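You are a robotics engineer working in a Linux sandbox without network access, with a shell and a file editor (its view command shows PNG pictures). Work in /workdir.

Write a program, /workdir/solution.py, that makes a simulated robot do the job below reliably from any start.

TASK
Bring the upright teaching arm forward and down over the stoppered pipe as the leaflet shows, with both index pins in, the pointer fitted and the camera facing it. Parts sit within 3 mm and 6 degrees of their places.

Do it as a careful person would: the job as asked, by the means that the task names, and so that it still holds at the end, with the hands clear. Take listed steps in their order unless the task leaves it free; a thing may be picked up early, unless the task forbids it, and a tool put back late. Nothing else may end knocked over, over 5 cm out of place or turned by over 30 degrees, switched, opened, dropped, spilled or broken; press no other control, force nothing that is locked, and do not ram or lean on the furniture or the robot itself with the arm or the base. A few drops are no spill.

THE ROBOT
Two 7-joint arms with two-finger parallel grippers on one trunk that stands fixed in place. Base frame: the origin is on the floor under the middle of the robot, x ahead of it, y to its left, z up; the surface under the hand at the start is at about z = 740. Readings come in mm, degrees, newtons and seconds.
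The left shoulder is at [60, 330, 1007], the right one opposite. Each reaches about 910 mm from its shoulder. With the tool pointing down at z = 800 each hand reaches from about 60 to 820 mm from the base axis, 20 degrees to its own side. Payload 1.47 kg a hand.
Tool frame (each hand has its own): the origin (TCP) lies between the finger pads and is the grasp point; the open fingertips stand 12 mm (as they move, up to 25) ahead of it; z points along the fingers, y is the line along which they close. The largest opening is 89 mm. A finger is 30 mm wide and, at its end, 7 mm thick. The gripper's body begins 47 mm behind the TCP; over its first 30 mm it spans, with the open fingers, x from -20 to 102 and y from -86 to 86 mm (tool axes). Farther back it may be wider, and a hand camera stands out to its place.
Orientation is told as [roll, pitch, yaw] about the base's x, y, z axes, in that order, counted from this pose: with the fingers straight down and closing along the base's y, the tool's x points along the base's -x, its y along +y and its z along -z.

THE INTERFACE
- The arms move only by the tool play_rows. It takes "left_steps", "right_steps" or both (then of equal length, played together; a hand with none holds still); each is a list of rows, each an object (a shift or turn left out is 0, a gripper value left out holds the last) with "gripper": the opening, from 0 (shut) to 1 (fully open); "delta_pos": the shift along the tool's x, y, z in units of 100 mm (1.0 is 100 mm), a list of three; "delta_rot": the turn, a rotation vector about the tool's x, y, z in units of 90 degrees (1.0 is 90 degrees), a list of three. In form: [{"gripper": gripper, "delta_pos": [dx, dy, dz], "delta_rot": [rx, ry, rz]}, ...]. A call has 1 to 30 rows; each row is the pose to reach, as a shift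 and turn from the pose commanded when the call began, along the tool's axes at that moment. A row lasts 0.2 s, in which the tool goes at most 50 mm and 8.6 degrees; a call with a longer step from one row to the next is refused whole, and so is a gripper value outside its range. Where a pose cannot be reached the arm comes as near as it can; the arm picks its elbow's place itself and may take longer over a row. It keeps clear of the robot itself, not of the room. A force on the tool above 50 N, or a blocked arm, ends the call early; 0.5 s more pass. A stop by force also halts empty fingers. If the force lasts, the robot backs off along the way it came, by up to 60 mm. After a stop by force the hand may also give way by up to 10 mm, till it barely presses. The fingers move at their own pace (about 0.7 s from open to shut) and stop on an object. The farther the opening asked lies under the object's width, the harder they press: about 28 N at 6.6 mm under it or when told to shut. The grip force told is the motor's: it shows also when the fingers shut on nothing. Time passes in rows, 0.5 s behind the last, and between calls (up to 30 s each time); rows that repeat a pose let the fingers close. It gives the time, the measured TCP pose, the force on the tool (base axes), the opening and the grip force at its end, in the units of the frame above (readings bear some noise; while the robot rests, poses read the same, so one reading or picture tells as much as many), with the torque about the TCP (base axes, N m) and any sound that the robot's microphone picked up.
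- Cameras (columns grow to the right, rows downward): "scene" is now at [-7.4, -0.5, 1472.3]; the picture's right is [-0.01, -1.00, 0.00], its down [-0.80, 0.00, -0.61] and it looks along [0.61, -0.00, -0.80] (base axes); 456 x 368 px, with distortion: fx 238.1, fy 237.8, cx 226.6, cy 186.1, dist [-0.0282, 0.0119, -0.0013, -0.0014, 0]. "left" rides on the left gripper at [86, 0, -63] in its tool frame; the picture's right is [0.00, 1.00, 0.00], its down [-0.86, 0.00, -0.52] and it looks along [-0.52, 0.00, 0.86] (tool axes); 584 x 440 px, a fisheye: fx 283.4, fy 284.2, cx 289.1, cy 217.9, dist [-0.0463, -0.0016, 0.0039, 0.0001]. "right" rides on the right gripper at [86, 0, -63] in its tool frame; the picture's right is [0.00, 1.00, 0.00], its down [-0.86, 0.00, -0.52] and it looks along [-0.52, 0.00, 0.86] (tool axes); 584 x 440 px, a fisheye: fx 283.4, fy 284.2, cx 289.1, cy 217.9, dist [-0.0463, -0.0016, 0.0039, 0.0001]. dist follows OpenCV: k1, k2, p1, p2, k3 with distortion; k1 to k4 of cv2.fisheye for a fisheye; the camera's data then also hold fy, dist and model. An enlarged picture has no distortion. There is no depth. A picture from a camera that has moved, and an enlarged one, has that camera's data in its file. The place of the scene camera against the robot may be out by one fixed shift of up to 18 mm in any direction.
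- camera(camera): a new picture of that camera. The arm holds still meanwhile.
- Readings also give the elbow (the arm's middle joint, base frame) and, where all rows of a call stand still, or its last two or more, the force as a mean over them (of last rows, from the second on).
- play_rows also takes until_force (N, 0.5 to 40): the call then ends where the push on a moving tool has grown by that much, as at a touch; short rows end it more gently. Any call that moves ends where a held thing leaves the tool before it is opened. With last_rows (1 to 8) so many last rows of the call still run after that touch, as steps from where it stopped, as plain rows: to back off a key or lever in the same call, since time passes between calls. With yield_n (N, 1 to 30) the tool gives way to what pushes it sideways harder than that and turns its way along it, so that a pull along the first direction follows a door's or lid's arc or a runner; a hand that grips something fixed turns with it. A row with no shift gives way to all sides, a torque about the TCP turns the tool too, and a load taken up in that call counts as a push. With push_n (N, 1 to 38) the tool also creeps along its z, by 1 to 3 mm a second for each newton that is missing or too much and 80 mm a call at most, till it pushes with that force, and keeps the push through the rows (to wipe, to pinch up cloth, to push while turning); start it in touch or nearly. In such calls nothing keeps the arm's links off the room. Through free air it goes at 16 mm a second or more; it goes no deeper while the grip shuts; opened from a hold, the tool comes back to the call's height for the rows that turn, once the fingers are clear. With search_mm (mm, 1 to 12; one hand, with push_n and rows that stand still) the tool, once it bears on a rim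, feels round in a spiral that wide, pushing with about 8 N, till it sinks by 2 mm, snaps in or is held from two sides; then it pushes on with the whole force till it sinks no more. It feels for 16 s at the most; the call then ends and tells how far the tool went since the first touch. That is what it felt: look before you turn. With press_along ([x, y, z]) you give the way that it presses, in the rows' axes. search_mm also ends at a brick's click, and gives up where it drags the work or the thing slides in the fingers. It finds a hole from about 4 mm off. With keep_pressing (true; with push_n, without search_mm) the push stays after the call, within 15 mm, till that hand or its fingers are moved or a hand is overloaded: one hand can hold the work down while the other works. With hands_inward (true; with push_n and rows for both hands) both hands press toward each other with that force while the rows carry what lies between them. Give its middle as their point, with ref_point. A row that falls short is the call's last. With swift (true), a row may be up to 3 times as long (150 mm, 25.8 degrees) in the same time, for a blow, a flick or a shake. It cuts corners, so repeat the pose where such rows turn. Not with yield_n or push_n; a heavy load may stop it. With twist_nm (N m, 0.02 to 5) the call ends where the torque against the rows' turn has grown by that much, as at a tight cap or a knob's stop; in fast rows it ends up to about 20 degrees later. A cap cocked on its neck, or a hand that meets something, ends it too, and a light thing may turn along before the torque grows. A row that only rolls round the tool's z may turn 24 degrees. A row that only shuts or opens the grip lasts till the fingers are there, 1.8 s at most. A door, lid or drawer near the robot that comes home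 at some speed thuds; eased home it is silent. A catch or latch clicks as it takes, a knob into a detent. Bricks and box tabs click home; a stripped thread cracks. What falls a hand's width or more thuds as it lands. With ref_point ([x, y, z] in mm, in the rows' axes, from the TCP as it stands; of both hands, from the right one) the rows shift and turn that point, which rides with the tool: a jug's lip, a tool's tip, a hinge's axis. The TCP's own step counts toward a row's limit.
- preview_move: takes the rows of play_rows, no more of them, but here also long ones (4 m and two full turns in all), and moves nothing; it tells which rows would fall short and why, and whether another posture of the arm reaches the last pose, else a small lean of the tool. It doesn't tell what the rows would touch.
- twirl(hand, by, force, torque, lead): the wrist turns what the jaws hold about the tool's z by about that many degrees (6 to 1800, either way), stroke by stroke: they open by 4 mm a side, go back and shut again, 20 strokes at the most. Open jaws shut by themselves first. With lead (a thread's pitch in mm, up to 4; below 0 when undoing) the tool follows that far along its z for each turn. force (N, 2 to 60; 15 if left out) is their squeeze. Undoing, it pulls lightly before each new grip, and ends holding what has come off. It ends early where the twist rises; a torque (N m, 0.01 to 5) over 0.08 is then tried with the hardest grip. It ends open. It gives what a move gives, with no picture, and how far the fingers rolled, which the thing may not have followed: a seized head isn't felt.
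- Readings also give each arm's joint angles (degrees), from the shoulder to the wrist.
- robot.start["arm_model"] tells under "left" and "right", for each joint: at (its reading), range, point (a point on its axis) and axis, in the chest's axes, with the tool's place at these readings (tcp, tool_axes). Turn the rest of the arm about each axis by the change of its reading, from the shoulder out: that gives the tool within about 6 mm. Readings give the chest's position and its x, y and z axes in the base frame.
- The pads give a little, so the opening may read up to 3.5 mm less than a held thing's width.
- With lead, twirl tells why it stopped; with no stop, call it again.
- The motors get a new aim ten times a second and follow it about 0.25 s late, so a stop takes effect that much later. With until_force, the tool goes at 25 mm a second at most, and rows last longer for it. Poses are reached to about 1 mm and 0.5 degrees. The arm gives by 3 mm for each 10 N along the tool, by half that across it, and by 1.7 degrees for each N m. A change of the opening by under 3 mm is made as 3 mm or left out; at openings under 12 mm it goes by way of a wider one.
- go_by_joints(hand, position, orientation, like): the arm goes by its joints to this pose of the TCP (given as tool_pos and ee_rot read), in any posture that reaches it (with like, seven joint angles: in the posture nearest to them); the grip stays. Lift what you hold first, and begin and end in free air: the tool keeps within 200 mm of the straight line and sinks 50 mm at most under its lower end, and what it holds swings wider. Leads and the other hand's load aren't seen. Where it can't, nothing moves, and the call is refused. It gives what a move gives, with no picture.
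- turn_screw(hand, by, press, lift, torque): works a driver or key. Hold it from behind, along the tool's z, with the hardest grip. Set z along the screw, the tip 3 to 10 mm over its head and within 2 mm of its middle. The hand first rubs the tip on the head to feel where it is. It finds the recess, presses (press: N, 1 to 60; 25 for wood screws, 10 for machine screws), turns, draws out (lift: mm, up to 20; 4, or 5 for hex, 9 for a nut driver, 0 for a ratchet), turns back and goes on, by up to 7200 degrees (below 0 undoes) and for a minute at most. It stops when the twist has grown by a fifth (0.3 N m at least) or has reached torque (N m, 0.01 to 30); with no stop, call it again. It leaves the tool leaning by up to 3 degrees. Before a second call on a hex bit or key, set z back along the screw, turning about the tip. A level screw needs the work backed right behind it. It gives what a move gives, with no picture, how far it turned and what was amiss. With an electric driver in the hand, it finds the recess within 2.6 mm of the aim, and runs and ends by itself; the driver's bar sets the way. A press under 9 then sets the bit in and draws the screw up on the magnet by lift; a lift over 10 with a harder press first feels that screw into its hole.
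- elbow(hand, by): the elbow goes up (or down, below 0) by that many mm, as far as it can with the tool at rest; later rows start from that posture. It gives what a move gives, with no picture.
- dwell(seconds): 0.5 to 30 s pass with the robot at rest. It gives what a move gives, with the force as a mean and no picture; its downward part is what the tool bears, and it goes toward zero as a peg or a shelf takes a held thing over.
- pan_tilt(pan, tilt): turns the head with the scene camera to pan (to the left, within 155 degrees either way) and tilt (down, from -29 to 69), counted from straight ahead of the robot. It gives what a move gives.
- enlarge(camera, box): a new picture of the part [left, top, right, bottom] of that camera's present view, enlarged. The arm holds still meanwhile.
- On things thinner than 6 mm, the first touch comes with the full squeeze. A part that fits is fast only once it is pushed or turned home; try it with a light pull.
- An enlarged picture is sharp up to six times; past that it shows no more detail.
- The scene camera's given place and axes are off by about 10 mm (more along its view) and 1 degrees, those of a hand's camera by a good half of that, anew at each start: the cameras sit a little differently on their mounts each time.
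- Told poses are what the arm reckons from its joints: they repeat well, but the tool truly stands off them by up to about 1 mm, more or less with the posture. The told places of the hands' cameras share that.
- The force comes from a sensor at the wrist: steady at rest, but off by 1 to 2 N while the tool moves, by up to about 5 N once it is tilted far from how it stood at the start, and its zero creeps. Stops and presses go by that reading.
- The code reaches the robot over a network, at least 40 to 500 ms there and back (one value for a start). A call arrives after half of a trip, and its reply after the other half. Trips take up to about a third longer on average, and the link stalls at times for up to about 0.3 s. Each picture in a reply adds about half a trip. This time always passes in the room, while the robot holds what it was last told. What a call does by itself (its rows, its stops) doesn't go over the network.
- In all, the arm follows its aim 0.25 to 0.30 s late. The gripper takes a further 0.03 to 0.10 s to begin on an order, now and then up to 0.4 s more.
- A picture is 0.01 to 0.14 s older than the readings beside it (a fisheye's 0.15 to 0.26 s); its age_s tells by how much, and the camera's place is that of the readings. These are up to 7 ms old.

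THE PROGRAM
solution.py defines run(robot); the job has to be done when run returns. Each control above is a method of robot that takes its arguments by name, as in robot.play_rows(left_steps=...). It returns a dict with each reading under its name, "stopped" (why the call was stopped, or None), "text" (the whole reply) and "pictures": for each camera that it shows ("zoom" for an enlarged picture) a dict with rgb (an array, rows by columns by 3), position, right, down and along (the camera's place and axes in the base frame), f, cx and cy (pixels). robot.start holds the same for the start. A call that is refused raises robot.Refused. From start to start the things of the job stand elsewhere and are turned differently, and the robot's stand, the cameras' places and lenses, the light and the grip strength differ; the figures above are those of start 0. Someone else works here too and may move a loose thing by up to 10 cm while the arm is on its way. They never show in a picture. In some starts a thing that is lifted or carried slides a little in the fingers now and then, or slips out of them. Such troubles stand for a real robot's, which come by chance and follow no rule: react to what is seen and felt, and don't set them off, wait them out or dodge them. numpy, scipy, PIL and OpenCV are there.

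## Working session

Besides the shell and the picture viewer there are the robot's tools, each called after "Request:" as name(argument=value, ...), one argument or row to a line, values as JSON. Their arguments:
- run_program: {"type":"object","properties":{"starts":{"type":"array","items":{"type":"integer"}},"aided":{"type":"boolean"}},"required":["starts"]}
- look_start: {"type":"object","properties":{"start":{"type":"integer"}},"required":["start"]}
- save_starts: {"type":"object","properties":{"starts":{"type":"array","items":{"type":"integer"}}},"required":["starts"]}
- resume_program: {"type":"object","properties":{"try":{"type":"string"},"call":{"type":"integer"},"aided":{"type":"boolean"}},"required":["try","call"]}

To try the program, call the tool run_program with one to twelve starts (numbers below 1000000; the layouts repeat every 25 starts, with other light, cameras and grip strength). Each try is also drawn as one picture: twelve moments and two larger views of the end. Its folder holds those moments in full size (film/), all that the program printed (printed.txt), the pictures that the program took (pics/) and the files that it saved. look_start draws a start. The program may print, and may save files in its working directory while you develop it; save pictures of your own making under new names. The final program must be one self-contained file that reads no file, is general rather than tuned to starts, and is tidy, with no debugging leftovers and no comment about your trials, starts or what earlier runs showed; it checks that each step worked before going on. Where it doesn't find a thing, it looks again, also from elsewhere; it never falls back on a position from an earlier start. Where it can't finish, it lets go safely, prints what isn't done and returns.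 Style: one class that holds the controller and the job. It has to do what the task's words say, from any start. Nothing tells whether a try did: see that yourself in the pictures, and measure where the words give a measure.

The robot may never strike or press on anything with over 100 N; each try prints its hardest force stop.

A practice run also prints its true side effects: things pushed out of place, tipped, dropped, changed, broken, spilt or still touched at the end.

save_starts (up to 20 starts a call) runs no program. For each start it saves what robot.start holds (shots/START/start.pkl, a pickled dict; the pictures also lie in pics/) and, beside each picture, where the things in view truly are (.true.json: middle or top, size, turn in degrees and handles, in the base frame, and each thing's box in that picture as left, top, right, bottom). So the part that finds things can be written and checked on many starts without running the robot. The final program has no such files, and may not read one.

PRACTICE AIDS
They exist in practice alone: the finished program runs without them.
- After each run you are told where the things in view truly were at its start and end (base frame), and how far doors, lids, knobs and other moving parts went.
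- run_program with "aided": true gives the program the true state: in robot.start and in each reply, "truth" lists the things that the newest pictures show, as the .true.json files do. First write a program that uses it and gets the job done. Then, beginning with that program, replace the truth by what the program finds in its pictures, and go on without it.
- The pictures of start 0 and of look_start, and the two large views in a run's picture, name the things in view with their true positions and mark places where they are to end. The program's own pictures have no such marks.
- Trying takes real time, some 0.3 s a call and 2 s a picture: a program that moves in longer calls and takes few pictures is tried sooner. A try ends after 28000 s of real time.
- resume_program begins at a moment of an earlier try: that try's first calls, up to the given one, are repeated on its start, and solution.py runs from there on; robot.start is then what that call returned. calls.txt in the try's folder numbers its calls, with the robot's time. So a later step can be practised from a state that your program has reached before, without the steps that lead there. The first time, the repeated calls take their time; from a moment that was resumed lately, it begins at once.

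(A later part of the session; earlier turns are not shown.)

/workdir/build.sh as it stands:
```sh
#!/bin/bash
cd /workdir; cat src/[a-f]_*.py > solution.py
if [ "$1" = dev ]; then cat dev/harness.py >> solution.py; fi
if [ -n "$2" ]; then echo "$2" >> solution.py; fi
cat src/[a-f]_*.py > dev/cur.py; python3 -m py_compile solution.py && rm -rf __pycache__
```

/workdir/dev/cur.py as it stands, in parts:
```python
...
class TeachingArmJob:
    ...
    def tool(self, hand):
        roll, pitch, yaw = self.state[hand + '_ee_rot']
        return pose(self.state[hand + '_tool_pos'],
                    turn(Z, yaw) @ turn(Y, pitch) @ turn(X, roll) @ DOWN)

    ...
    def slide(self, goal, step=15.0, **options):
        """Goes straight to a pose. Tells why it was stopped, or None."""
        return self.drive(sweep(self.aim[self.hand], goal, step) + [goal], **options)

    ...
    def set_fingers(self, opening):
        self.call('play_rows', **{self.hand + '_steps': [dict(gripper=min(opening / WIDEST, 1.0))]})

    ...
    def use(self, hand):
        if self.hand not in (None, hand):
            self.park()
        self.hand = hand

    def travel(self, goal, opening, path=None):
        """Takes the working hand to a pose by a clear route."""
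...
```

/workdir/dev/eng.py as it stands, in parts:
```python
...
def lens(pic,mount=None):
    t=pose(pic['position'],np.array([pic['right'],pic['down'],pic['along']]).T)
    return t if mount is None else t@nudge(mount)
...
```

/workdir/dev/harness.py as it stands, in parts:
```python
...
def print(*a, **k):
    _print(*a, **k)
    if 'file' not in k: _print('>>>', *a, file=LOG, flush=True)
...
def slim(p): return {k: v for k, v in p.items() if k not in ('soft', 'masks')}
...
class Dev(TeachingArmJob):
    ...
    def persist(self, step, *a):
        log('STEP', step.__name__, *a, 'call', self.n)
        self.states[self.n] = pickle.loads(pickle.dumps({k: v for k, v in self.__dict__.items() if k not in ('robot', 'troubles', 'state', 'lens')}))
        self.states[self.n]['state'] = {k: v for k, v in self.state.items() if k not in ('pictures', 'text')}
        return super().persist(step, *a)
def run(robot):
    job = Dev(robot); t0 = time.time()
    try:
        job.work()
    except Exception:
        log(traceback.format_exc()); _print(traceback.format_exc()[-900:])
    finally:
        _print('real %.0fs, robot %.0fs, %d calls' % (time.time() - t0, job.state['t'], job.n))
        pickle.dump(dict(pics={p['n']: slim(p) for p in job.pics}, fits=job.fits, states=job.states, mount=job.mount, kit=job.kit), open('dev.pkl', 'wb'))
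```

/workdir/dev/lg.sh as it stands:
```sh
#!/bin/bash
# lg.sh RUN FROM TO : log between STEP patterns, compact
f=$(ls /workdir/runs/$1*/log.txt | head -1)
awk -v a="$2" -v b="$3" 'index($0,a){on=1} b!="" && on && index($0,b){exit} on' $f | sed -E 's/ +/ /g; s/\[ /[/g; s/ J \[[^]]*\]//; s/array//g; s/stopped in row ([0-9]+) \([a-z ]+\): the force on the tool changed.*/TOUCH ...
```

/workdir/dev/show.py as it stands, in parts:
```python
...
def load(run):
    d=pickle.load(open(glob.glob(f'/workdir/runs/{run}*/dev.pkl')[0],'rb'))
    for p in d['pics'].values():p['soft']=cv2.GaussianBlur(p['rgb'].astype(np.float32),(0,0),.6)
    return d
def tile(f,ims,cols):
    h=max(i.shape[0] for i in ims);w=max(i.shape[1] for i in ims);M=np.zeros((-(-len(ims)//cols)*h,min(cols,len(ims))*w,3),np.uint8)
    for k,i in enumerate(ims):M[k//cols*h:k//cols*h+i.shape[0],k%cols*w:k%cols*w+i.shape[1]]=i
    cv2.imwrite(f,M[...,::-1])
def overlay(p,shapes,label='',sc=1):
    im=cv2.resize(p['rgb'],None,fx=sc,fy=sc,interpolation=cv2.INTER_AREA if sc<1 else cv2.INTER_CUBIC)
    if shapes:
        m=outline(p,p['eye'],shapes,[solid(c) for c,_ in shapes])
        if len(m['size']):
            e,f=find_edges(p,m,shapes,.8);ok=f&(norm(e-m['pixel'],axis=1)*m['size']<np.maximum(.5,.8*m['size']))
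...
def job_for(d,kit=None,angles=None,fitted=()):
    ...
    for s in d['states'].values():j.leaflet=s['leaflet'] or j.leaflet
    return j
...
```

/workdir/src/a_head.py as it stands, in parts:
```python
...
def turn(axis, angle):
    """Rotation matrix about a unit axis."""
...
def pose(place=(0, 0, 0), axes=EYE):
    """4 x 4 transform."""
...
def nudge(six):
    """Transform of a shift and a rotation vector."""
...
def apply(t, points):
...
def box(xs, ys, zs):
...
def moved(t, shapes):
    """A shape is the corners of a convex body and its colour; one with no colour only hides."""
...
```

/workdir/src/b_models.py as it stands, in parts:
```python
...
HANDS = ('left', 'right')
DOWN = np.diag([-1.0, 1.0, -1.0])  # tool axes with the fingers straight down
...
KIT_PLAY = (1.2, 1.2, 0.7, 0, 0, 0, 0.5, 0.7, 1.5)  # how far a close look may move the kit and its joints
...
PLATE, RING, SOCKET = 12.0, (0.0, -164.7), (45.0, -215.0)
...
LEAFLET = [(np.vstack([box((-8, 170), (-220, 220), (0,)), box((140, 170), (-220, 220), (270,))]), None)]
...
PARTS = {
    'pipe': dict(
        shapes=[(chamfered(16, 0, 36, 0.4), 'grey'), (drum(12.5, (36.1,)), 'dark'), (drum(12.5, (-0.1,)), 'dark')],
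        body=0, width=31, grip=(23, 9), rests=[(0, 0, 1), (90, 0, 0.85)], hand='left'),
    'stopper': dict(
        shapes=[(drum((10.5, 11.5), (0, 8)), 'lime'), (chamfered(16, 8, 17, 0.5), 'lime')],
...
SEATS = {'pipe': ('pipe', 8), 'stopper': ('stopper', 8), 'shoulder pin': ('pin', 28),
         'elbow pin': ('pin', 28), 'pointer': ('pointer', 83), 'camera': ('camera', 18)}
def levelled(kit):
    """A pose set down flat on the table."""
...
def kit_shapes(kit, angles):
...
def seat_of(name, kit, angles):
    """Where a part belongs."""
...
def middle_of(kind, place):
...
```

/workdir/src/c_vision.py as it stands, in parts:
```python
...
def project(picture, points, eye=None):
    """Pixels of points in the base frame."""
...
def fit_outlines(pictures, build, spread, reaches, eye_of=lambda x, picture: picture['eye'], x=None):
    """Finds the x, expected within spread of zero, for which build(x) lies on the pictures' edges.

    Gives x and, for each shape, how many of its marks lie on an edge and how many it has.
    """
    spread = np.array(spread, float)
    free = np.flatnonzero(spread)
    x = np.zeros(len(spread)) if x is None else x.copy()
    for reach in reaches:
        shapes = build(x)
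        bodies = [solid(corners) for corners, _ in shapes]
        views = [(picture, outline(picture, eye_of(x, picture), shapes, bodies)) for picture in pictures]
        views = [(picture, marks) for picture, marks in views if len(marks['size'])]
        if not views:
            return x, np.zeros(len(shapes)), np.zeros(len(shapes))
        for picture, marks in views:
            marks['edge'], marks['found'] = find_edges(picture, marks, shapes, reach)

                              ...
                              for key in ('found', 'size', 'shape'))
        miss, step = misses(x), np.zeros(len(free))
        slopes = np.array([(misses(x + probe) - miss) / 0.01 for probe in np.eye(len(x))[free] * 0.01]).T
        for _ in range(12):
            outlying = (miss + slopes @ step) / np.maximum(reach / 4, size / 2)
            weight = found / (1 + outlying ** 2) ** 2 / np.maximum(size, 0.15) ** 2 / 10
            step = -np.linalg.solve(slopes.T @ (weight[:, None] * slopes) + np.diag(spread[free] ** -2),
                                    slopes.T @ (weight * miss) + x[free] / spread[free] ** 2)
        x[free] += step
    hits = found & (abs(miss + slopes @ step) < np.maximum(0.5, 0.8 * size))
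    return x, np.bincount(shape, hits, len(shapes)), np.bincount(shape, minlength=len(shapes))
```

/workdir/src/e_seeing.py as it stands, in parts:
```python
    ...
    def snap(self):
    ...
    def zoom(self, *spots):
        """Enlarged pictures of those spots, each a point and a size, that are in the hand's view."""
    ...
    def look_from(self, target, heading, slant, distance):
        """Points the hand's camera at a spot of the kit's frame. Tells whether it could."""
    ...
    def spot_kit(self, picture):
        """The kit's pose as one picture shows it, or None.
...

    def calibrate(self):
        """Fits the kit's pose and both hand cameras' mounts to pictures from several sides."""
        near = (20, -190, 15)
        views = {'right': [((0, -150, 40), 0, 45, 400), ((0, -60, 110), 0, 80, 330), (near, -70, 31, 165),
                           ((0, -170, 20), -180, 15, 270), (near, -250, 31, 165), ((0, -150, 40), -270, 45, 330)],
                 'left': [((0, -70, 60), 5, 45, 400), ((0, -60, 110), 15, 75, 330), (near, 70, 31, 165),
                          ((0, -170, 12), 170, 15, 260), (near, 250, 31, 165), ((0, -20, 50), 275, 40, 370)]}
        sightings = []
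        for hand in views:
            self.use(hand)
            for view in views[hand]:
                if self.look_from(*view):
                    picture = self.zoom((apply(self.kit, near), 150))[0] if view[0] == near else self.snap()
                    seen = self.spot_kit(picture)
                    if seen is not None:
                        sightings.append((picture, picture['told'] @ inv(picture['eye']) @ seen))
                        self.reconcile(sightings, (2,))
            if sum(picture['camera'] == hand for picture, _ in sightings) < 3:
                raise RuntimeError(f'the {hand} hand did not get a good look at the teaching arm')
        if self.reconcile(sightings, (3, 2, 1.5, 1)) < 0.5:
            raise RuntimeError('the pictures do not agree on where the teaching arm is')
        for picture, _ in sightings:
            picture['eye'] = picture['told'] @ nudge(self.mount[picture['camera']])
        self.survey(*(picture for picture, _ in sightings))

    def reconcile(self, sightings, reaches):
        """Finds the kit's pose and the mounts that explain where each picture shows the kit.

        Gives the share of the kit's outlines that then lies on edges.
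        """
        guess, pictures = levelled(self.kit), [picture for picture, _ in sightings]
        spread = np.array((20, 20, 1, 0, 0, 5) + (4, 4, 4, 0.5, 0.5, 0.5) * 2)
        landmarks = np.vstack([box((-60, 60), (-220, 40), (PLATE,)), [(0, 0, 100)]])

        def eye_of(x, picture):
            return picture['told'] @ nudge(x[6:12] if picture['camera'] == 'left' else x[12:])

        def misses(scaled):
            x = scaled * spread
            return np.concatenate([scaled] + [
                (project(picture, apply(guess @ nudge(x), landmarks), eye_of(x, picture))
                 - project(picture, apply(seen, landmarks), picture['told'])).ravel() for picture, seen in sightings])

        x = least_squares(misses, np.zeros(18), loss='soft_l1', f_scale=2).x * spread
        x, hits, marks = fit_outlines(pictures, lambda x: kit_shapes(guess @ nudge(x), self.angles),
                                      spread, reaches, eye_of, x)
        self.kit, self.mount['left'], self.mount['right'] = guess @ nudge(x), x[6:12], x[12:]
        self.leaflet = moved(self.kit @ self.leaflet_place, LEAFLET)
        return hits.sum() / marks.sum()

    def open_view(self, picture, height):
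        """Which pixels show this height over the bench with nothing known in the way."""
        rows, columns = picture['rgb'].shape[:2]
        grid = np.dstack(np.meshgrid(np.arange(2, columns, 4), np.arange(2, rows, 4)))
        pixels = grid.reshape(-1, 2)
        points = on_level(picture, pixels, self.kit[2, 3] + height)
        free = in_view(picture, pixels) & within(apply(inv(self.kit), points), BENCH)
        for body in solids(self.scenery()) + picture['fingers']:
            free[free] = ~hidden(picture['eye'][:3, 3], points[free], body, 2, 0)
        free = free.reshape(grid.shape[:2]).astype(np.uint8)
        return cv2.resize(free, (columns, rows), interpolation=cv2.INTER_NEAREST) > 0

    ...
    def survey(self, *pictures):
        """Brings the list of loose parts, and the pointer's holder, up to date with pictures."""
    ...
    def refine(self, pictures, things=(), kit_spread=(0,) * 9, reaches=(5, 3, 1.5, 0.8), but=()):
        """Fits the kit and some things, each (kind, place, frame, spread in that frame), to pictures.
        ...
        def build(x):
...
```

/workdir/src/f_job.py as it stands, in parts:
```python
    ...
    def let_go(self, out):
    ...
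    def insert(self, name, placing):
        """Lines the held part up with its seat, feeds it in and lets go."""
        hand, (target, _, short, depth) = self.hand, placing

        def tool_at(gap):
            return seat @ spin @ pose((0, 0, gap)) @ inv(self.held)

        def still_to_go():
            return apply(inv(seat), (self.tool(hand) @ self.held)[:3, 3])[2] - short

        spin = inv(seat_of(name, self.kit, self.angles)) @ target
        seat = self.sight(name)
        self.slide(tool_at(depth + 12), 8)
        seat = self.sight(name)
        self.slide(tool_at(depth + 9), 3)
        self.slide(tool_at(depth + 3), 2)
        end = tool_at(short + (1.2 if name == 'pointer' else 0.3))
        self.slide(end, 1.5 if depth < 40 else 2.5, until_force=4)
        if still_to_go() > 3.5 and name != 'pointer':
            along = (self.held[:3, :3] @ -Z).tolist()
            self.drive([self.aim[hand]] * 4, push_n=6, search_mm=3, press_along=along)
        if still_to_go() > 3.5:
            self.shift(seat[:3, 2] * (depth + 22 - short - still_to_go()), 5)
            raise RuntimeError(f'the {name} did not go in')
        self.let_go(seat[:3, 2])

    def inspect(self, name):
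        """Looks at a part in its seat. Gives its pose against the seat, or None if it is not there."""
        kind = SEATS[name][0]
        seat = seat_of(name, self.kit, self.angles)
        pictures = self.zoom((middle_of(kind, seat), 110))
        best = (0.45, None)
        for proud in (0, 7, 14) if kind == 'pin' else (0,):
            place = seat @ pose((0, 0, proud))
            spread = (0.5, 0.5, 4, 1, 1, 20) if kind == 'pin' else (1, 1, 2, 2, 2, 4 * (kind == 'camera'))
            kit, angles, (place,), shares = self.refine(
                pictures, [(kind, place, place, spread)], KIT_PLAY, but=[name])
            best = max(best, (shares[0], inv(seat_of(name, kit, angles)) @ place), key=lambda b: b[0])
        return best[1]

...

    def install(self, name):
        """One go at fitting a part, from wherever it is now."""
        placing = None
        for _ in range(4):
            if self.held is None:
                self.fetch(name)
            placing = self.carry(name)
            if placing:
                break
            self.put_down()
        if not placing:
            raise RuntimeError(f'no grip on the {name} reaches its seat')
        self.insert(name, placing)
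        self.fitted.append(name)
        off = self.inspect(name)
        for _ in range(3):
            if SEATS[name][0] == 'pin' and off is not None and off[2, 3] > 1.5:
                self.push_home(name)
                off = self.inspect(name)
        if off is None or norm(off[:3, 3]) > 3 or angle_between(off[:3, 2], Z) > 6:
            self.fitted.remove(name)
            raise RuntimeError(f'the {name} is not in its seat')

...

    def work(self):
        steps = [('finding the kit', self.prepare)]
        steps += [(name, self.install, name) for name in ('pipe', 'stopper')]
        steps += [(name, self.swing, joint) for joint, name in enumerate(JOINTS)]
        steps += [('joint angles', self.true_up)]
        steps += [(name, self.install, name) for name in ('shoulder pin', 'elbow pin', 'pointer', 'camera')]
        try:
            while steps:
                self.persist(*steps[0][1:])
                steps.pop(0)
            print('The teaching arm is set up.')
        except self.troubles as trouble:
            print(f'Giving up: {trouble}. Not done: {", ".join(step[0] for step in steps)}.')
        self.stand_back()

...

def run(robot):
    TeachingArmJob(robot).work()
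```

```bash
cd /workdir; dev/lg.sh 014 "kit [" "STEP install shoulder" | grep -E 'kit \[6|fit|>>>|STEP|loose|pick|TRUE|TOUCH'; dev/lg.sh 014 "STEP install shoulder" "" | grep -v 'pl . 1 ' | head -120
```

```text
rough kit [633. 165.2 740. 0. 0. -1.3] leaflet [145. -126. 0. 0. 0. 3.]
kit [621.3 160.47 740.65 0. 0. 0.24] mounts [0.79 -1.6 -6.49 0.58 -0.36 0.07] [5.29 -4.68 -7.29 -0.3 1.08 -0.03]
 loose 0.77 pointer [438.4 -133.9 838.7] [0. 0. 1.]
 loose 0.64 pin [459.7 67.3 748.9] [-0.9 -0.5 0. ]
 loose 0.72 stopper [661.1 284.4 753.2] [0. 0. 1.]
 loose 0.57 camera [586.6 -152.7 751.7] [-0.9 0.5 0. ]
 loose 0.71 pipe [460.8 189.9 758.8] [0. 0. 1.]
 loose 0.80 pin [446.6 -7.7 748.9] [-1. 0. 0.]
STEP install pipe call 31
 pick pipe left (([1. , -0.3, -0. ]), 0, 0, np.int64(53)) 0.4s
 fit0 examine [33] ['pipe', ([0.4, 2. , 0. , -0.1, 0.1, 0. ])] share [88.9 0. ]
 examine pipe (([461. , 190.7, 758.8]), ([0., 0., 1.]), ([-0., 1., -0.])) TRUE [([462.0, 191.0, 758.0], 160.0, 0)]
 fit1 sight [41] ['pipe', ([0. , -0.9, -0.4, -0.1, -0.9, 0. ])] kit [0.1 0.1 0.2] [0. 0. 0.] share [88.3 95.5]
 fit2 sight [41] ['pipe', ([-0.1, -0.9, -0.2, -0. , -0.8, 0. ])] kit [0.1 0.1 0.2] [0. 0. 0.] share [89.8 95.5]
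 fit3 sight [43] ['pipe', ([0.3, 0.1, -0.2, -0.1, -0.2, 0. ])] kit [0.1 0. -0. ] [0. 0. 0.] share [87.2 93.7]
 fit4 sight [43] ['pipe', ([0.1, 0.1, -0.1, -0.1, -0.1, 0. ])] kit [0.1 0. -0. ] [0. 0. 0.] share [87.1 93.7]
 #46 t183 pl l 9 {uf4} [623. -5. 791.3] [0. 1. -120.] F [0. -0.1 0.4] op 31.2 TOUCH9
 fit5 inspect [50] ['pipe', ([0.6, -0.2, -0.2, -0.2, 0.3, 0. ])] kit [0.2 -0.1 -0.1] [0. 0. 0.] share [91.5 95.8]
 inspect pipe [0.4 -0.1 -0. -0.2 0.3 0. ] TRUE [([623.0, -5.0, 770.0], 139.0, 0)] [-0.0, -0.0, -0.0]
STEP install stopper call 50
 pick stopper left (([0.9, -0.5, -0. ]), 0, 0, np.int64(54)) 1.2s
 fit6 examine [54] ['stopper', ([-0.2, -0.3, 0. , -0. , 0. , 0. ])] share [92.2 0. ]
 examine stopper (([662. , 285.9, 749.2]), ([0., 0., 1.]), ([-0., 1., -0.])) TRUE [([663.0, 287.0, 748.0], 131.0, 0)]
 fit7 sight [62] ['stopper', ([0.2, -0.7, -0.5, -0. , -2. , 0. ])] ['pipe', ([0.6, 0.1, -0. , 0. , 0. , 0. ])] kit [0.1 0.1 0.1] [0. 0. 0.] share [73.1 87.3 96.3]
 fit8 sight [62] ['stopper', ([-0. , -0.6, -0.2, -0. , -0.6, 0. ])] ['pipe', ([0.6, 0.1, -0. , 0. , 0. , 0. ])] kit [0.1 0.1 0.1] [0. 0. 0.] share [70.4 87.3 96.3]
 fit9 sight [64] ['stopper', ([0.4, -0.3, 0.1, -0.1, -2.1, 0. ])] ['pipe', ([0.7, 0.8, -0. , 0. , 0. , 0. ])] kit [0.2 0.7 0. ] [0. 0. 0.] share [79.2 87.5 95.7]
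 fit10 sight [64] ['stopper', ([0.3, -0.3, -0.1, -0.1, -0.9, -0. ])] ['pipe', ([0.7, 0.8, -0. , 0. , 0. , 0. ])] kit [0.2 0.7 0. ] [0. 0. 0.] share [76. 87.5 95.7]
 fit11 inspect [71] ['stopper', ([0.7, 0.5, -1.3, -0.4, 0.6, 0. ])] kit [0. 0.2 -0.1] [0. 0. 0.] share [91.9 95.8]
 inspect stopper [0.7 0.3 -1.2 -0.4 0.6 0. ] TRUE [([624.0, -4.0, 788.0], 131.0, 0)] [-0.0, -0.0, -0.0]
STEP swing 0 call 71
 fit12 measure [84, 85, 86, 87] kit [-0.2 -1.1 -1.7] [38. 0.1 0. ] share [62.4] TRUE [38.4, 0.1, 0.0]
STEP swing 1 call 87
 fit13 measure [97, 98, 99, 100] kit [-0.6 0.2 -0.2] [38.6 69.5 0.2] share [63.1] TRUE [38.4, 70.1, 0.2]
STEP swing 2 call 100
 fit14 measure [110, 111, 112, 113] kit [-0.3 -1.8 -0.2] [39. 70.8 69.8] share [68.5] TRUE [39.3, 70.8, 69.8]
STEP true_up call 113
 fit15 measure [122, 123, 124, 125] kit [-0.1 -1.1 -2.2] [40.5 70.4 68.2] share [60.8] TRUE [40.8, 71.0, 69.8]
 fit16 measure [134, 135, 136, 137] kit [-0.3 -1.6 -0.4] [40.4 70.6 69.2] share [59.7] TRUE [40.6, 70.8, 68.9]
STEP install shoulder pin call 137
 pick shoulder pin left (([0., 1., -0.]), 0, 0, np.int64(40)) 0.1s
 #138 t337 pl r 21 [356.3 -314.9 1036.4] [10. -14. -36.] F [-0.7 0.5 -0.1] op 88.9 
 #139 t339 pl r 7 [320. -389.7 1079.8] [0. -0. 0.] F [0.3 0.1 0.1] op 88.9 
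 #140 t339 go r 0 [320. -389.7 1079.8] [-0. -0. 0.] F [0.2 0.2 0.1] op 88.9 
 #141 t343 pl l 14 [432.9 -7.2 832.2] [0. 0. 0.] F [-0.3 0.1 0.2] op 40.5 
 fit17 examine [142] ['pin', ([0.4, -0. , 0. , -0. , -0. , 1.4])] share [82.2 0. ]
 examine pin (([462.1, -7.1, 748.9]), ([-1., -0., -0.]), ([-0., 0., 1.])) TRUE [([474.0, 78.0, 748.0], -52.0, 90), ([462.0, -7.0, 748.0], -89.0, 90)]
 #143 t344 pl l 3 [435.4 -7.7 812.2] [0. 0. 1.] F [-0.2 -0.1 0.3] op 40.5 
 #144 t348 pl l 13 {uf6} [435.2 -8. 767.8] [0. 0. 1.] F [0. 0.1 0.1] op 40.5 
 #147 t352 pl l 8 [434.7 -7.2 822.8] [0. 0. 1.] F [0. 0. -0.1] op 18.7 
 #148 t354 pl l 7 [522.3 142.4 864.6] [-5. 0. 0.] F [-0.2 0.1 -0.4] op 18.7 
 fit18 sight [149] ['pin', ([-0.1, -0.4, -0.4, 0.6, -1.2, -0.4])] kit [1.4 -0. 1. ] [40.4 70.6 69.2] share [79.6 91.6]
 fit19 sight [149] ['pin', ([-0.2, -0.4, -0.2, 0.3, -0.2, -0.1])] kit [1.4 -0. 1. ] [40.4 70.6 69.2] share [73.5 91.6]
 #150 t355 pl l 3 [533.8 142.4 865.1] [-4. 0. 0.] F [0. -0.3 -0.1] op 18.7 
 fit20 sight [151] ['pin', ([-0.2, 0.3, -0.4, 0.8, -1.4, -0.4])] kit [1.9 0. 1.1] [40.4 70.6 69.2] share [88.2 91. ]
 fit21 sight [151] ['pin', ([-0.3, 0.2, -0.2, 0.9, -0.2, -0.2])] kit [1.9 0. 1.1] [40.4 70.6 69.2] share [82.4 91. ]
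 #152 t357 pl l 3 [537. 142.7 865.2] [-4. 0. -0.] F [-0.2 0. 0. ] op 18.7 
 #153 t358 pl l 4 [543.2 141.8 865. ] [-4. 0. -0.] F [-0.3 -0.2 -0.1] op 18.7 
 #154 t363 pl l 21 {uf4} [573.6 142. 864.9] [-4. 0. -0.] F [-0.5 0.3 -0.2] op 18.7 
 #157 t366 pl l 4 [553.6 142.3 865.1] [-4. 1. -0.] F [0.1 -0.2 0.1] op 27.5 
 #158 t368 pl l 3 [523.4 142. 865.5] [-4. 1. -0.] F [-0.1 -0.1 0.1] op 27.5 
 fit22 inspect [159] ['pin', ([0. , 0.1, -0.7, -0.2, -0. , 12. ])] kit [2. 0.1 0.8] [40.4 70.6 69.2] share [76.1 88.6]
 fit23 inspect [159] ['pin', ([0. , 0. , -1.6, -0.1, 0.1, -8.6])] kit [2. 0.1 0.8] [40.4 70.6 69.2] share [25.5 88.6]
 fit24 inspect [159] ['pin', ([0., 0., -0., -0., 0., 2.])] kit [2. 0.1 0.8] [40.4 70.6 69.2] share [15.7 84.8]
 inspect shoulder pin [-0.6 -0.5 1.3 -0.2 -0. 12. ] TRUE [([474.0, 78.0, 748.0], -52.0, 90), ([600.0, 141.0, 845.0], -90.0, 91)] [40.7, 70.9, 68.9]
STEP install elbow pin call 159
 pick elbow pin left (([-0.5, 0.9, -0. ]), -15, 0, np.int64(40)) 0.5s
 #160 t370 pl l 7 [431.1 51.3 833.6] [0. -15. 30.] F [0.2 -0.7 0.4] op 39.6 
 fit25 examine [161] ['pin', ([0.9, 0.4, 0. , 0. , -0. , -5.8])] share [83.3 0. ]
 examine pin (([473.9, 79. , 748.9]), ([-0.8, -0.6, -0. ]), ([-0., -0., 1.])) TRUE [([474.0, 78.0, 748.0], -52.0, 90), ([600.0, 141.0, 845.0], -90.0, 91)]
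 #162 t372 pl l 3 [441. 52.3 813.6] [0. -15. 39.] F [-0.1 -0.6 0.8] op 39.6 
 #163 t375 pl l 13 {uf6} [450.5 59.9 771. ] [0. -15. 39.] F [0.1 -0.5 0.7] op 39.6 
 #166 t379 pl l 8 [450.3 59.8 825.5] [-0. -15. 39.] F [-0.1 -0.6 0.2] op 19.1 
 #167 t382 pl l 8 [552.6 70.6 915.7] [-26. -14. 7.] F [0.1 -0.2 -0.7] op 19.1 
 fit26 sight [168] ['pin', ([0. , -0.9, -0.3, 1.6, -1.3, 0.8])] kit [0.8 -0.3 0.7] [40.5 70.8 69.1] share [84.3 52.7]
 fit27 sight [168] ['pin', ([0. , -0.7, 0. , 0.6, -0.1, 0.1])] kit [0.8 -0.3 0.7] [40.5 70.8 69.1] share [62.7 52.7]
 #169 t383 pl l 3 [563. 70.2 916.6] [-24. -14. 6.] F [0. -0.3 -0.8] op 19.1 
 fit28 sight [170] ['pin', ([0.2, 0.1, -0.6, 1.2, -1.4, 0.7])] kit [0.7 -0.4 0.5] [40.4 70.9 69.4] share [82.1 53.6]
 fit29 sight [170] ['pin', ([-0. , 0.3, -0. , 0.5, -0.1, 0.1])] kit [0.7 -0.4 0.5] [40.4 70.9 69.4] share [51.8 54.1]
 #171 t385 pl l 2 [565.9 69.2 916.6] [-24. -13. 7.] F [0.2 -0.1 -0.9] op 19.1 
 #172 t386 pl l 4 [572.4 69.7 916.6] [-24. -13. 7.] F [0.2 -0.6 -0.7] op 19.1 
 #173 t389 pl l 12 {uf4} [588.1 70. 916.6] [-24. -13. 7.] F [0.2 -0.2 -1. ] op 18.7 
 #175 t391 pl l 4 [568.3 69.7 916.7] [-24. -13. 7.] F [0.2 -0.4 -0.6] op 27.5 
 #176 t393 pl l 3 [537.9 70. 916.7] [-24. -13. 7.] F [0.5 -0.4 -0.7] op 27.5 
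 fit30 inspect [177] ['pin', ([-0.1, -0.1, -0.2, 0.4, -0.4, 11.9])] kit [0.5 -0.6 0.5] [40.4 70.9 69.2] share [40.5 62.2]
 fit31 inspect [177] ['pin', ([-0.1, -0.1, 0. , 0.2, -0.3, 6.6])] kit [0.4 -0.6 0.5] [40.4 71. 69.2] share [12.5 63.2]
 fit32 inspect [177] ['pin', ([-0. , -0. , -0.2, 0. , -0.1, 0.6])] kit [0.4 -0.6 0.5] [40.4 71. 69.2] share [6.7 67.2]
 inspect elbow pin None TRUE [([617.0, 60.0, 892.0], -89.0, 96), ([600.0, 141.0, 845.0], -91.0, 91)] [40.7, 70.9, 68.9]
>>> Trying again: the elbow pin is not in its seat.
 #179 t396 pl l 9 [356.7 213.9 1036.4] [-0. 11. 5.] F [-0.5 0.2 0.1] op 88.9 
 #181 t398 pl l 9 [617. 214.7 1036.1] [-0. 11. 5.] F [-0.8 0.1 0.3] op 88.9 
 #183 t402 pl l 11 [355.9 444.3 1036.6] [-0. 11. 5.] F [-0.4 0. 0.3] op 88.9 
 #185 t404 pl l 9 [616.1 444.9 1036.5] [0. 11. 5.] F [-0.4 0. 0.2] op 88.9 
 #187 t407 pl l 11 [399.3 159.1 1036.8] [0. 11. 70.] F [-0.2 -0.1 -0.2] op 88.9 
>>> Trying again: the pin lies out of reach.
>>> Trying again: the pin lies out of reach.
>>> Trying again: the pin lies out of reach.
>>> Trying again: the pin lies out of reach.
>>> Giving up: the pin lies out of reach. Not done: elbow pin, pointer, camera.
 #189 t412 pl l 11 [320.7 350.3 1079.5] [-0. 0. -0.] F [0.1 -0.3 0. ] op 88.9 
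 #190 t413 go l 0 [320.4 349.9 1079.6] [-0. 0. -0.] F [-0.1 -0.4 -0.1] op 88.9 
```

```bash
cd /workdir; python3 - <<'E'
s=open('src/e_seeing.py').read()
a=s.index("    def reconcile"); b=s.index("    def open_view")
s=s[:a]+'''    def reconcile(self, sightings, reaches=()):
        """Finds the kit's pose and the mounts that explain where each picture shows the kit.

        With reaches it goes on to the pictures' edges, allowing for the arm's own small error in
        each, and gives the share of the kit's outlines that lies on them.
        """
        guess, pictures = levelled(self.kit), [dict(p, slot=18 + 3 * k) for k, (p, _) in enumerate(sightings)]
        spread = np.r_[(20, 20, 1, 0, 0, 5) + (4, 4, 4, 0.5, 0.5, 0.5) * 2, np.full(3 * len(pictures), 0.4)]
        landmarks = np.vstack([box((-60, 60), (-220, 40), (PLATE,)), [(0, 0, 100)]])
        wanted = [project(p, apply(seen, landmarks), p['told']) for p, seen in sightings]

        def eye_of(x, picture):
            mount = x[6:12] if picture['camera'] == 'left' else x[12:18]
            return pose(x[picture['slot']:][:3]) @ picture['told'] @ nudge(mount)

        def misses(scaled):
            x = np.r_[scaled, np.zeros(len(spread) - 18)] * spread
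            return np.concatenate([scaled] + [
                (project(p, apply(guess @ nudge(x), landmarks), eye_of(x, p)) - pixels).ravel() * 280 / p['f']
                for p, pixels in zip(pictures, wanted)])

        x = np.r_[least_squares(misses, np.zeros(18), loss='soft_l1', f_scale=2, ftol=1e-4).x, spread[18:] * 0] * spread
        x, hits, marks = fit_outlines(pictures, lambda x: kit_shapes(guess @ nudge(x), self.angles),
                                      spread, reaches, eye_of, x)
        self.kit, self.mount['left'], self.mount['right'] = guess @ nudge(x), x[6:12], x[12:18]
        self.leaflet = moved(self.kit @ self.leaflet_place, LEAFLET)
        return hits.sum() / (marks.sum() + 1)

'''+s[b:]
s=s.replace("self.reconcile(sightings, (2,))","self.reconcile(sightings)")
open('src/e_seeing.py','w').write(s)
s=open('src/c_vision.py').read()
s=s.replace("""    for reach in reaches:
        shapes = build(x)""","""    hits = shape = np.zeros(0, int)
    shapes = build(x)
    for reach in reaches:
        shapes = build(x)""")
s=s.replace("""        x[free] += step
    hits = found & (abs(miss + slopes @ step) < np.maximum(0.5, 0.8 * size))
""","""        x[free] += step
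        hits = found & (abs(miss + slopes @ step) < np.maximum(0.5, 0.8 * size))
""")
open('src/c_vision.py','w').write(s)
E
./build.sh; cat > dev/t_cal.py <<'E'
import sys,time;sys.path.insert(0,'/workdir/dev')
from show import *
def recal(run,verbose=True,last=31):
    d=load(run);j=job_for(d);j.mount={c:np.zeros(6) for c in(*HANDS,'scene')};j.kit=None
    j.kit=levelled(j.spot_kit(d['pics'][6]));j.leaflet_place=pose((140,-126,0));S=[]
    for n,p in d['pics'].items():
        if 6<n<=last:
            t0=time.time();p['eye']=p['told']@nudge(j.mount[p['camera']]);seen=j.spot_kit(p);t1=time.time()
            if seen is None:print(n,'none');continue
            S.append((p,p['told']@inv(p['eye'])@seen));sh=j.reconcile(S)
            if verbose:print(n,S[-1][1][:3,3],'->',j.kit[:3,3],j.mount[p['camera']],'%.1fs %.1fs'%(t1-t0,time.time()-t1))
    t0=time.time();print('%.2f'%j.reconcile(S,(3,2,1.5,1)),j.kit[:3,3],'%.2f'%(j.kit[1,0]*57.3),j.mount['left'],j.mount['right'],'%.1fs'%(time.time()-t0))
    for p in d['pics'].values():p['eye']=p['told']@nudge(j.mount[p['camera']])
    d['kit']=j.kit;return d,j
if __name__=='__main__':
    for r in sys.argv[1:]:recal(r)
E
python3 dev/t_cal.py 014; python3 -c "
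import sys;sys.path.insert(0,'dev')
from t_cal import *
recal('013',False,26)"
```

```text
8 [625.9  144.87 738.24] -> [626.35 146.32 739.94] [ 0.69  0.86 -0.5  -0.07  0.1   0.06] 0.5s 0.0s
10 [630.5  146.52 740.2 ] -> [622.46 148.77 740.24] [ 0.07 -1.11 -4.73  0.08  0.41  0.1 ] 0.4s 0.0s
12 [616.65 151.22 735.89] -> [617.59 153.92 739.99] [ 0.11  0.3  -0.    0.   -0.    0.01] 0.4s 0.1s
14 [618.18 169.47 736.86] -> [617.36 154.21 740.  ] [ 0.    0.02 -0.    0.   -0.    0.  ] 0.4s 0.1s
16 [603.85 166.4  736.61] -> [617.35 154.22 740.  ] [ 0.  0. -0.  0. -0.  0.] 0.5s 0.1s
18 [635.09 163.   738.34] -> [617.35 154.22 740.  ] [ 0.  0. -0.  0.  0.  0.] 0.4s 0.1s
23 [631.   162.68 740.43] -> [617.35 154.22 740.  ] [-0. -0. -0.  0. -0. -0.] 0.4s 0.1s
25 [631.82 163.3  743.05] -> [617.42 154.16 739.99] [-0.01 -0.02 -0.    0.   -0.   -0.  ] 0.4s 0.1s
27 [622.25 166.34 739.56] -> [617.35 154.22 740.  ] [-0. -0. -0.  0. -0. -0.] 0.5s 0.5s
29 [614.95 160.83 735.38] -> [617.35 154.22 740.  ] [ 0. -0. -0.  0. -0. -0.] 0.6s 0.2s
31 [618.59 154.15 734.71] -> [617.35 154.22 740.  ] [-0. -0. -0.  0. -0. -0.] 0.5s 0.1s
0.23 [616.15 149.47 739.59] 0.28 [-0.01 -0.17 -3.46 -0.11 -0.05  0.12] [-2.16  2.71 -1.42 -0.08  0.7   0.09] 1.0s
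0.73 [622.61 158.51 739.45] 0.22 [-0.72 -3.17 -5.21  0.52 -0.27  0.16] [ 6.57 -3.19 -3.83 -0.16  0.8   0.25] 0.6s
```

```bash
cd /workdir; python3 - <<'E'
s=open('src/e_seeing.py').read()
a=s.index("    def calibrate"); b=s.index("    def open_view")
s=s[:a]+'''    def calibrate(self):
        """Fits the kit's pose and both hand cameras' mounts to pictures from several sides."""
        near, pictures = (20, -190, 15), []
        views = {'right': [((0, -150, 40), 0, 45, 400), ((0, -60, 110), 0, 80, 330), (near, -70, 31, 165),
                           ((0, -170, 20), -180, 15, 270), (near, -250, 31, 165), ((0, -150, 40), -270, 45, 330)],
                 'left': [((0, -70, 60), 5, 45, 400), ((0, -60, 110), 15, 75, 330), (near, 70, 31, 165),
                          ((0, -170, 12), 170, 15, 260), (near, 250, 31, 165), ((0, -20, 50), 275, 40, 370)]}
        for hand in views:
            self.use(hand)
            for view in views[hand]:
                if not self.look_from(*view):
                    continue
                if view[0] == near:
                    pictures += self.zoom((apply(self.kit, near), 150))
                    continue
                picture = self.snap()
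                seen = self.spot_kit(picture)
                if seen is not None:
                    pictures.append(dict(picture, seen=picture['told'] @ inv(picture['eye']) @ seen))
                    self.reconcile(pictures)
            if sum(picture['camera'] == hand and 'seen' in picture for picture in pictures) < 2:
                raise RuntimeError(f'the {hand} hand did not get a good look at the teaching arm')
        if self.reconcile(pictures, (5, 3, 2, 1.5, 1)) < 0.5:
            raise RuntimeError('the pictures do not agree on where the teaching arm is')
        self.survey(*(dict(p, eye=p['told'] @ nudge(self.mount[p['camera']])) for p in pictures))

    def reconcile(self, pictures, reaches=()):
        """Finds the kit's pose and the mounts that explain where each picture shows the kit.

        With reaches it goes on to the pictures' edges, allowing for the arm's own small error in
        each, and gives the share of the kit's outlines that lies on them.
        """
        guess, pictures = levelled(self.kit), [dict(p, slot=18 + 3 * k) for k, p in enumerate(pictures)]
        spread = np.r_[(20, 20, 1, 0, 0, 5) + (4, 4, 4, 0.5, 0.5, 0.5) * 2, np.full(3 * len(pictures), 0.4)]
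        landmarks = np.vstack([box((-60, 60), (-220, 40), (PLATE,)), [(0, 0, 100)]])

        def eye_of(x, picture):
            mount = x[6:12] if picture['camera'] == 'left' else x[12:18]
            return pose(x[picture['slot']:][:3]) @ picture['told'] @ nudge(mount)

        def misses(scaled):
            x = scaled * spread
            return np.concatenate([scaled] + [
                (project(p, apply(guess @ nudge(x), landmarks), eye_of(x, p))
                 - project(p, apply(p['seen'], landmarks), p['told'])).ravel() for p in pictures if 'seen' in p])

        x = least_squares(misses, np.zeros(len(spread)), loss='soft_l1', f_scale=2, ftol=1e-4).x * spread
        x, hits, marks = fit_outlines(pictures, lambda x: kit_shapes(guess @ nudge(x), self.angles),
                                      spread, reaches, eye_of, x)
        self.kit, self.mount['left'], self.mount['right'] = guess @ nudge(x), x[6:12], x[12:18]
        self.leaflet = moved(self.kit @ self.leaflet_place, LEAFLET)
        return hits.sum() / (marks.sum() + 1)

'''+s[b:]
open('src/e_seeing.py','w').write(s)
E
./build.sh; cat > dev/t_cal.py <<'E'
import sys,time;sys.path.insert(0,'/workdir/dev')
from show import *
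def recal(run,verbose=True,last=31):
    d=load(run);j=job_for(d);j.mount={c:np.zeros(6) for c in(*HANDS,'scene')};j.kit=None
    j.kit=levelled(j.spot_kit(d['pics'][6]));j.leaflet_place=pose((140,-126,0));S=[]
    for n,p in d['pics'].items():
        if 6<n<=last:
            if p.get('model')!='fisheye':S.append(p);continue
            t0=time.time();p['eye']=p['told']@nudge(j.mount[p['camera']]);seen=j.spot_kit(p);t1=time.time()
            if seen is None:print(n,'none');continue
            S.append(dict(p,seen=p['told']@inv(p['eye'])@seen));sh=j.reconcile(S)
            if verbose:print(n,S[-1]['seen'][:3,3],'->',j.kit[:3,3],j.mount[p['camera']],'%.1fs %.1fs'%(t1-t0,time.time()-t1))
    t0=time.time();print('%.2f'%j.reconcile(S,(5,3,2,1.5,1)),j.kit[:3,3],'%.2f'%(j.kit[1,0]*57.3),j.mount['left'],j.mount['right'],'%.1fs'%(time.time()-t0))
    for p in d['pics'].values():p['eye']=p['told']@nudge(j.mount[p['camera']])
    d['kit']=j.kit;return d,j
if __name__=='__main__':
    for r in sys.argv[1:]:
        d,j=recal(r);tile('/workdir/m.png',[overlay(p,kit_shapes(j.kit,np.zeros(3)),str(n),.7) for n,p in d['pics'].items() if 6<n<32 and 'model' not in p],4)
E
python3 dev/t_cal.py 014
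```

```text
8 [625.9  144.87 738.24] -> [626.36 146.33 739.94] [ 0.69  0.86 -0.5  -0.07  0.1   0.06] 0.5s 0.0s
10 [630.51 146.53 740.21] -> [622.81 148.64 740.23] [ 0.06 -1.   -4.43  0.08  0.4   0.11] 0.4s 0.0s
14 [618.27 169.47 737.46] -> [621.33 158.15 740.06] [ 7.23 -1.64 -5.13  0.07  0.75  0.04] 0.4s 0.1s
18 [635.07 163.33 737.91] -> [621.45 158.17 739.99] [ 7.22 -1.91 -5.12  0.03  0.76  0.04] 0.4s 0.1s
23 [631.   162.68 740.43] -> [621.64 158.21 739.91] [-1.74 -4.09 -4.66  0.42 -0.22  0.06] 0.4s 0.2s
25 [629.98 162.99 744.12] -> [622.01 158.25 739.88] [-1.87 -3.39 -5.68  0.49 -0.17  0.1 ] 0.4s 0.2s
29 [614.83 160.77 735.15] -> [621.78 159.08 739.88] [ 1.6  -2.9  -5.31  0.55 -0.43 -0.  ] 0.5s 0.2s
0.78 [621.63 159.65 739.91] 0.26 [ 0.53 -1.92 -5.87  0.63 -0.28  0.11] [ 5.35 -3.14 -5.41 -0.18  1.03  0.27] 1.2s
```

View /workdir/m.png

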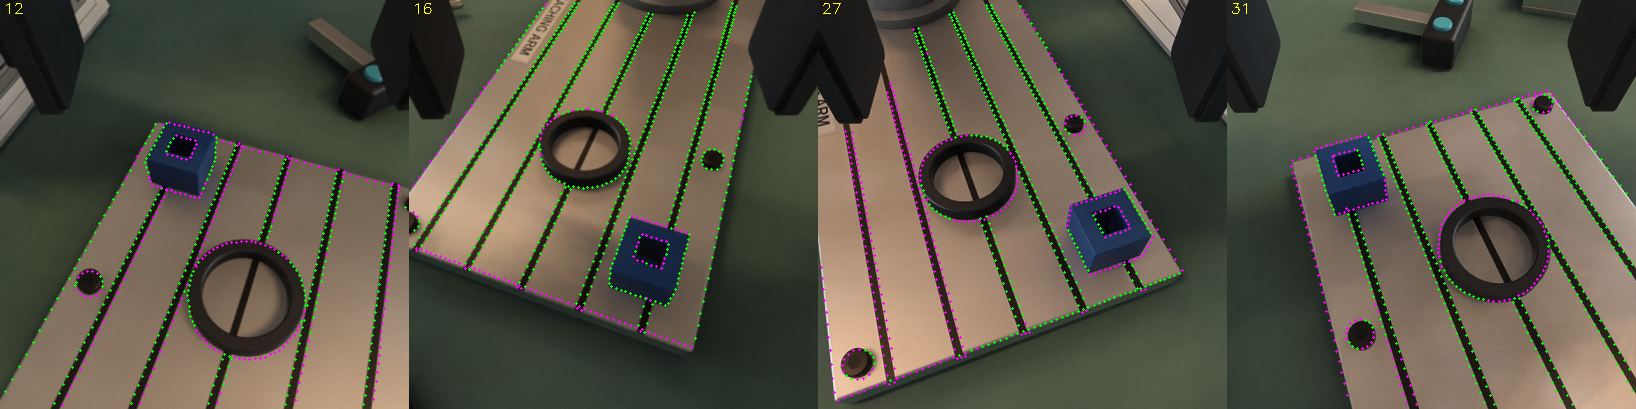

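```bash
cd /workdir; head -5 runs/014_start1/calls.txt | cut -c1-150; tail -3 runs/014_start1/calls.txt | cut -c1-150; python3 - <<'E'
s=open('src/e_seeing.py').read()
a=s.index("        near, pictures = "); b=s.index("        for hand in views:")
s=s[:a]+"""        ring, disc, pictures = (20, -190, 15), (-22, 0, 85), []
        views = {'right': [((0, -150, 40), 0, 45, 400), ((0, -60, 110), 0, 80, 330), (disc, 0, 75, 200),
                           (ring, -70, 31, 165), ((0, -170, 20), -180, 15, 270), (ring, -250, 31, 165),
                           ((0, -150, 40), -270, 45, 330)],
                 'left': [((0, -70, 60), 5, 45, 400), ((0, -60, 110), 15, 75, 330), (disc, 15, 50, 200),
                          (ring, 70, 31, 165), ((0, -170, 12), 170, 15, 260), (ring, 250, 31, 165),
                          ((0, -20, 50), 275, 40, 370)]}
"""+s[b:]
s=s.replace("""                if view[0] == near:
                    pictures += self.zoom((apply(self.kit, near), 150))""","""                if view[0] in (ring, disc):
                    pictures += self.zoom((apply(self.kit, view[0]), 150))""")
open('src/e_seeing.py','w').write(s)
s=open('src/f_job.py').read()
s=s.replace('''        """Lines the held part up with its seat, feeds it in and lets go."""''','''        """Lines the held part up with its seat, feeds it in and lets go. Gives its pose against the seat."""''')
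s=s.replace("""        self.let_go(seat[:3, 2])

""","""        left_at = inv(seat) @ self.tool(hand) @ self.held
        self.let_go(seat[:3, 2])
        return left_at

""")
a=s.index("    def inspect"); b=s.index("    def install")
s=s[:a]+'''    def inspect(self, name, expected):
        """Looks at a part in its seat, if need be from other sides too.

        Gives its pose against the seat, or None if it is not there.
        """
        kind, sign = SEATS[name][0], 1 if self.hand == 'left' else -1
        seat = seat_of(name, self.kit, self.angles)
        middle, pin = middle_of(kind, seat @ expected), kind == 'pin'
        spread = (0.5, 0.5, 4, 4, 4, 20) if pin else (1, 1, 2, 2, 2, 4 * (kind == 'camera'))
        for view in (None, (10 * sign, 50, 200), (45 * sign, 35, 200)):
            if view and not self.look_from(apply(inv(self.kit), middle), *view):
                continue
            pictures, best = self.zoom((middle, 110)), (0.5, None)
            for proud in (0, 6, -6, 12) if pin else (0, 5):
                place = seat @ pose((0, 0, proud)) @ expected
                frame = pose(apply(seat, (0, 0, SEATS[name][1] - 6)), seat[:3, :3])
                kit, angles, (place,), shares = self.refine(pictures, [(kind, place, frame, spread)], KIT_PLAY, but=[name])
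                best = max(best, (shares[0], inv(seat_of(name, kit, angles)) @ place), key=lambda b: b[0])
                if best[0] > 0.7:
                    break
            if best[1] is not None:
                return best[1]
        return None

    def push_home(self, name, proud):
        """Pushes a part that stands proud the rest of the way with the shut fingers."""
        kind, seat = SEATS[name][0], seat_of(name, self.kit, self.angles)
        rear = apply(seat, (0, 0, PARTS[kind]['shapes'][PARTS[kind]['body']][0][:, 2].max()))
        end = pose(rear, self.kit[:3, :3] @ DOWN) @ pose((15, 0, -19) if kind == 'pin' else (0, 0, -25))
        out = seat[:3, 2]
        self.travel(pose(out * (proud + 20)) @ end, 0)
        self.slide(pose(out * (proud + 4)) @ end, 6)
        self.slide(pose(out * -1.5) @ end, 1.2, until_force=5)
        self.slide(pose(out * 35) @ end, 8)
        self.set_fingers(45)

'''+s[b:]
a=s.index("        self.insert(name, placing)\n"); b=s.index("        if off is None or norm")
s=s[:a]+'''        off = self.insert(name, placing)
        self.fitted.append(name)
        off = self.inspect(name, off)
        for _ in range(3):
            if off is not None and off[2, 3] > 1.8:
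                self.push_home(name, off[2, 3])
                off = self.inspect(name, pose(axes=turn(Z, np.degrees(np.arctan2(off[1, 0], off[0, 0])))))
'''+s[b:]
open('src/f_job.py','w').write(s)

s=open('src/f_job.py').read()
s=s.replace("""    def work(self):
        steps = [('finding the kit', self.prepare)]
""","""    def steps(self):
        \"\"\"The name, the method and the arguments of each step, in the leaflet's order.\"\"\"
        steps = [('finding the kit', self.prepare)]
""").replace("""        steps += [(name, self.install, name) for name in ('shoulder pin', 'elbow pin', 'pointer', 'camera')]
        try:""","""        steps += [(name, self.install, name) for name in ('shoulder pin', 'elbow pin', 'pointer', 'camera')]
        return steps

    def work(self):
        steps = self.steps()
        try:""")
open('src/f_job.py','w').write(s)

s=open('dev/harness.py').read()
s=s.replace("""    def inspect(self, name):
        r = super().inspect(name);""","""    def inspect(self, name, e):
        r = super().inspect(name, e);""")
s=s.replace("""def run(robot):
    job = Dev(robot); t0 = time.time()
""","""RESUME = None
def make(robot):
    if not RESUME: return Dev(robot)
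    import glob
    d = pickle.load(open(glob.glob('/workdir/runs/%s*/dev.pkl' % RESUME[0])[0], 'rb')); st = d['states'][RESUME[1]]
    job = Dev.__new__(Dev); job.__dict__.update(st); job.robot = robot; job.troubles = (RuntimeError, robot.Refused)
    job.state.update(robot.start); job.lens = d.get('lens') or {h: next(p for n, p in d['pics'].items() if p['camera'] == h and p.get('model') == 'fisheye') for h in HANDS}
    job.n = RESUME[1]; k = sorted(d['states']).index(RESUME[1]) + d.get('first', 0) if len(RESUME) < 3 else RESUME[2]
    job.first = k; steps = job.steps()[k:]; job.steps = lambda: steps
    return job
def run(robot):
    job = make(robot); t0 = time.time()
""")
s=s.replace("mount=job.mount, kit=job.kit), open","mount=job.mount, kit=job.kit, first=getattr(job, 'first', 0), lens={h: slim(p) for h, p in job.lens.items()}), open")
s=s.replace("if k not in ('robot', 'troubles', 'state', 'lens')","if k not in ('robot', 'troubles', 'state', 'lens', 'steps')")
open('dev/harness.py','w').write(s)
E
./build.sh dev "RESUME=('014',159)"
```

```text
1 1.6 s play_rows
2 2.4 s go_by_joints
3 4.8 s play_rows
4 6.0 s go_by_joints
5 7.2 s pan_tilt
188 407.4 s camera
189 411.8 s play_rows
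190 412.6 s go_by_joints
```

Request:
resume_program(
  try="runs/014_start1",
  call=159,
  aided=true,
)

```text
start 1: the program ran to its end; ended at 440 s after 52 calls; force stops 0; side effects: none; picture: runs/015_start1/film.png
truly, at the start (base frame, mm): index pin middle [474.0, 78.0, 748.0], turned -52.0 degrees; index pin middle [462.0, -7.0, 748.0], turned -89.0 degrees; practice pipe middle [462.0, 191.0, 758.0], turned 160.0 degrees; pipe stopper middle [663.0, 287.0, 748.0], turned 131.0 degrees; mast camera middle [605.0, -164.0, 752.0], turned 142.0 degrees; teach pointer middle [439.0, -132.0, 797.0], turned -125.0 degrees; teaching wrist middle [627.0, 160.0, 1039.0], turned to -0.0 degrees (shut -10.0, open 95.0); tool holder middle [466.0, -151.0, 754.0], turned -125.0 degrees; teaching forearm middle [657.0, 160.0, 973.0], turned to -0.0 degrees (shut -10.0, open 95.0); teaching upper arm middle [628.0, 160.0, 896.0], turned to -0.0 degrees (shut -10.0, open 55.0)
truly, at the end (base frame, mm): index pin middle [619.0, 59.0, 893.0], turned -88.0 degrees; index pin middle [600.0, 141.0, 845.0], turned -91.0 degrees; practice pipe middle [624.0, -4.0, 770.0], turned 139.0 degrees; pipe stopper middle [624.0, -4.0, 788.0], turned 131.0 degrees; mast camera middle [605.0, -164.0, 752.0], turned 142.0 degrees; teach pointer middle [439.0, -132.0, 797.0], turned -125.0 degrees; yellow hose plug middle [468.0, -509.0, 747.0], turned 90.0 degrees; green hose plug middle [510.0, -485.0, 747.0], turned 90.0 degrees; blue hose plug middle [552.0, -509.0, 747.0], turned 90.0 degrees; tool holder middle [466.0, -151.0, 754.0], turned -125.0 degrees; teaching upper arm middle [628.0, 111.0, 878.0], turned to 40.9 degrees (shut -10.0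, open 55.0); red hose plug middle [594.0, -485.0, 747.0], turned 90.0 degrees
truly, parts that move: teaching wrist turns from -10 (shut) to 95 (open) degrees: -0 at the start, -0 to 69.8 on the way, 68.9 at the end; teaching forearm turns from -10 (shut) to 95 (open) degrees: -0 at the start, -0.1 to 71.2 on the way, 71 at the end; teaching upper arm turns from -10 (shut) to 55 (open) degrees: -0 at the start, -0 to 40.9 on the way, 40.9 at the end
Trying again: the elbow pin is not in its seat.
Trying again: the pin lies out of reach.
Trying again: the pin lies out of reach.
Trying again: the pin lies out of reach.
Trying again: the pin lies out of reach.
Giving up: the pin lies out of reach. Not done: elbow pin, pointer, camera.
real 34s, robot 440s, 211 calls
```

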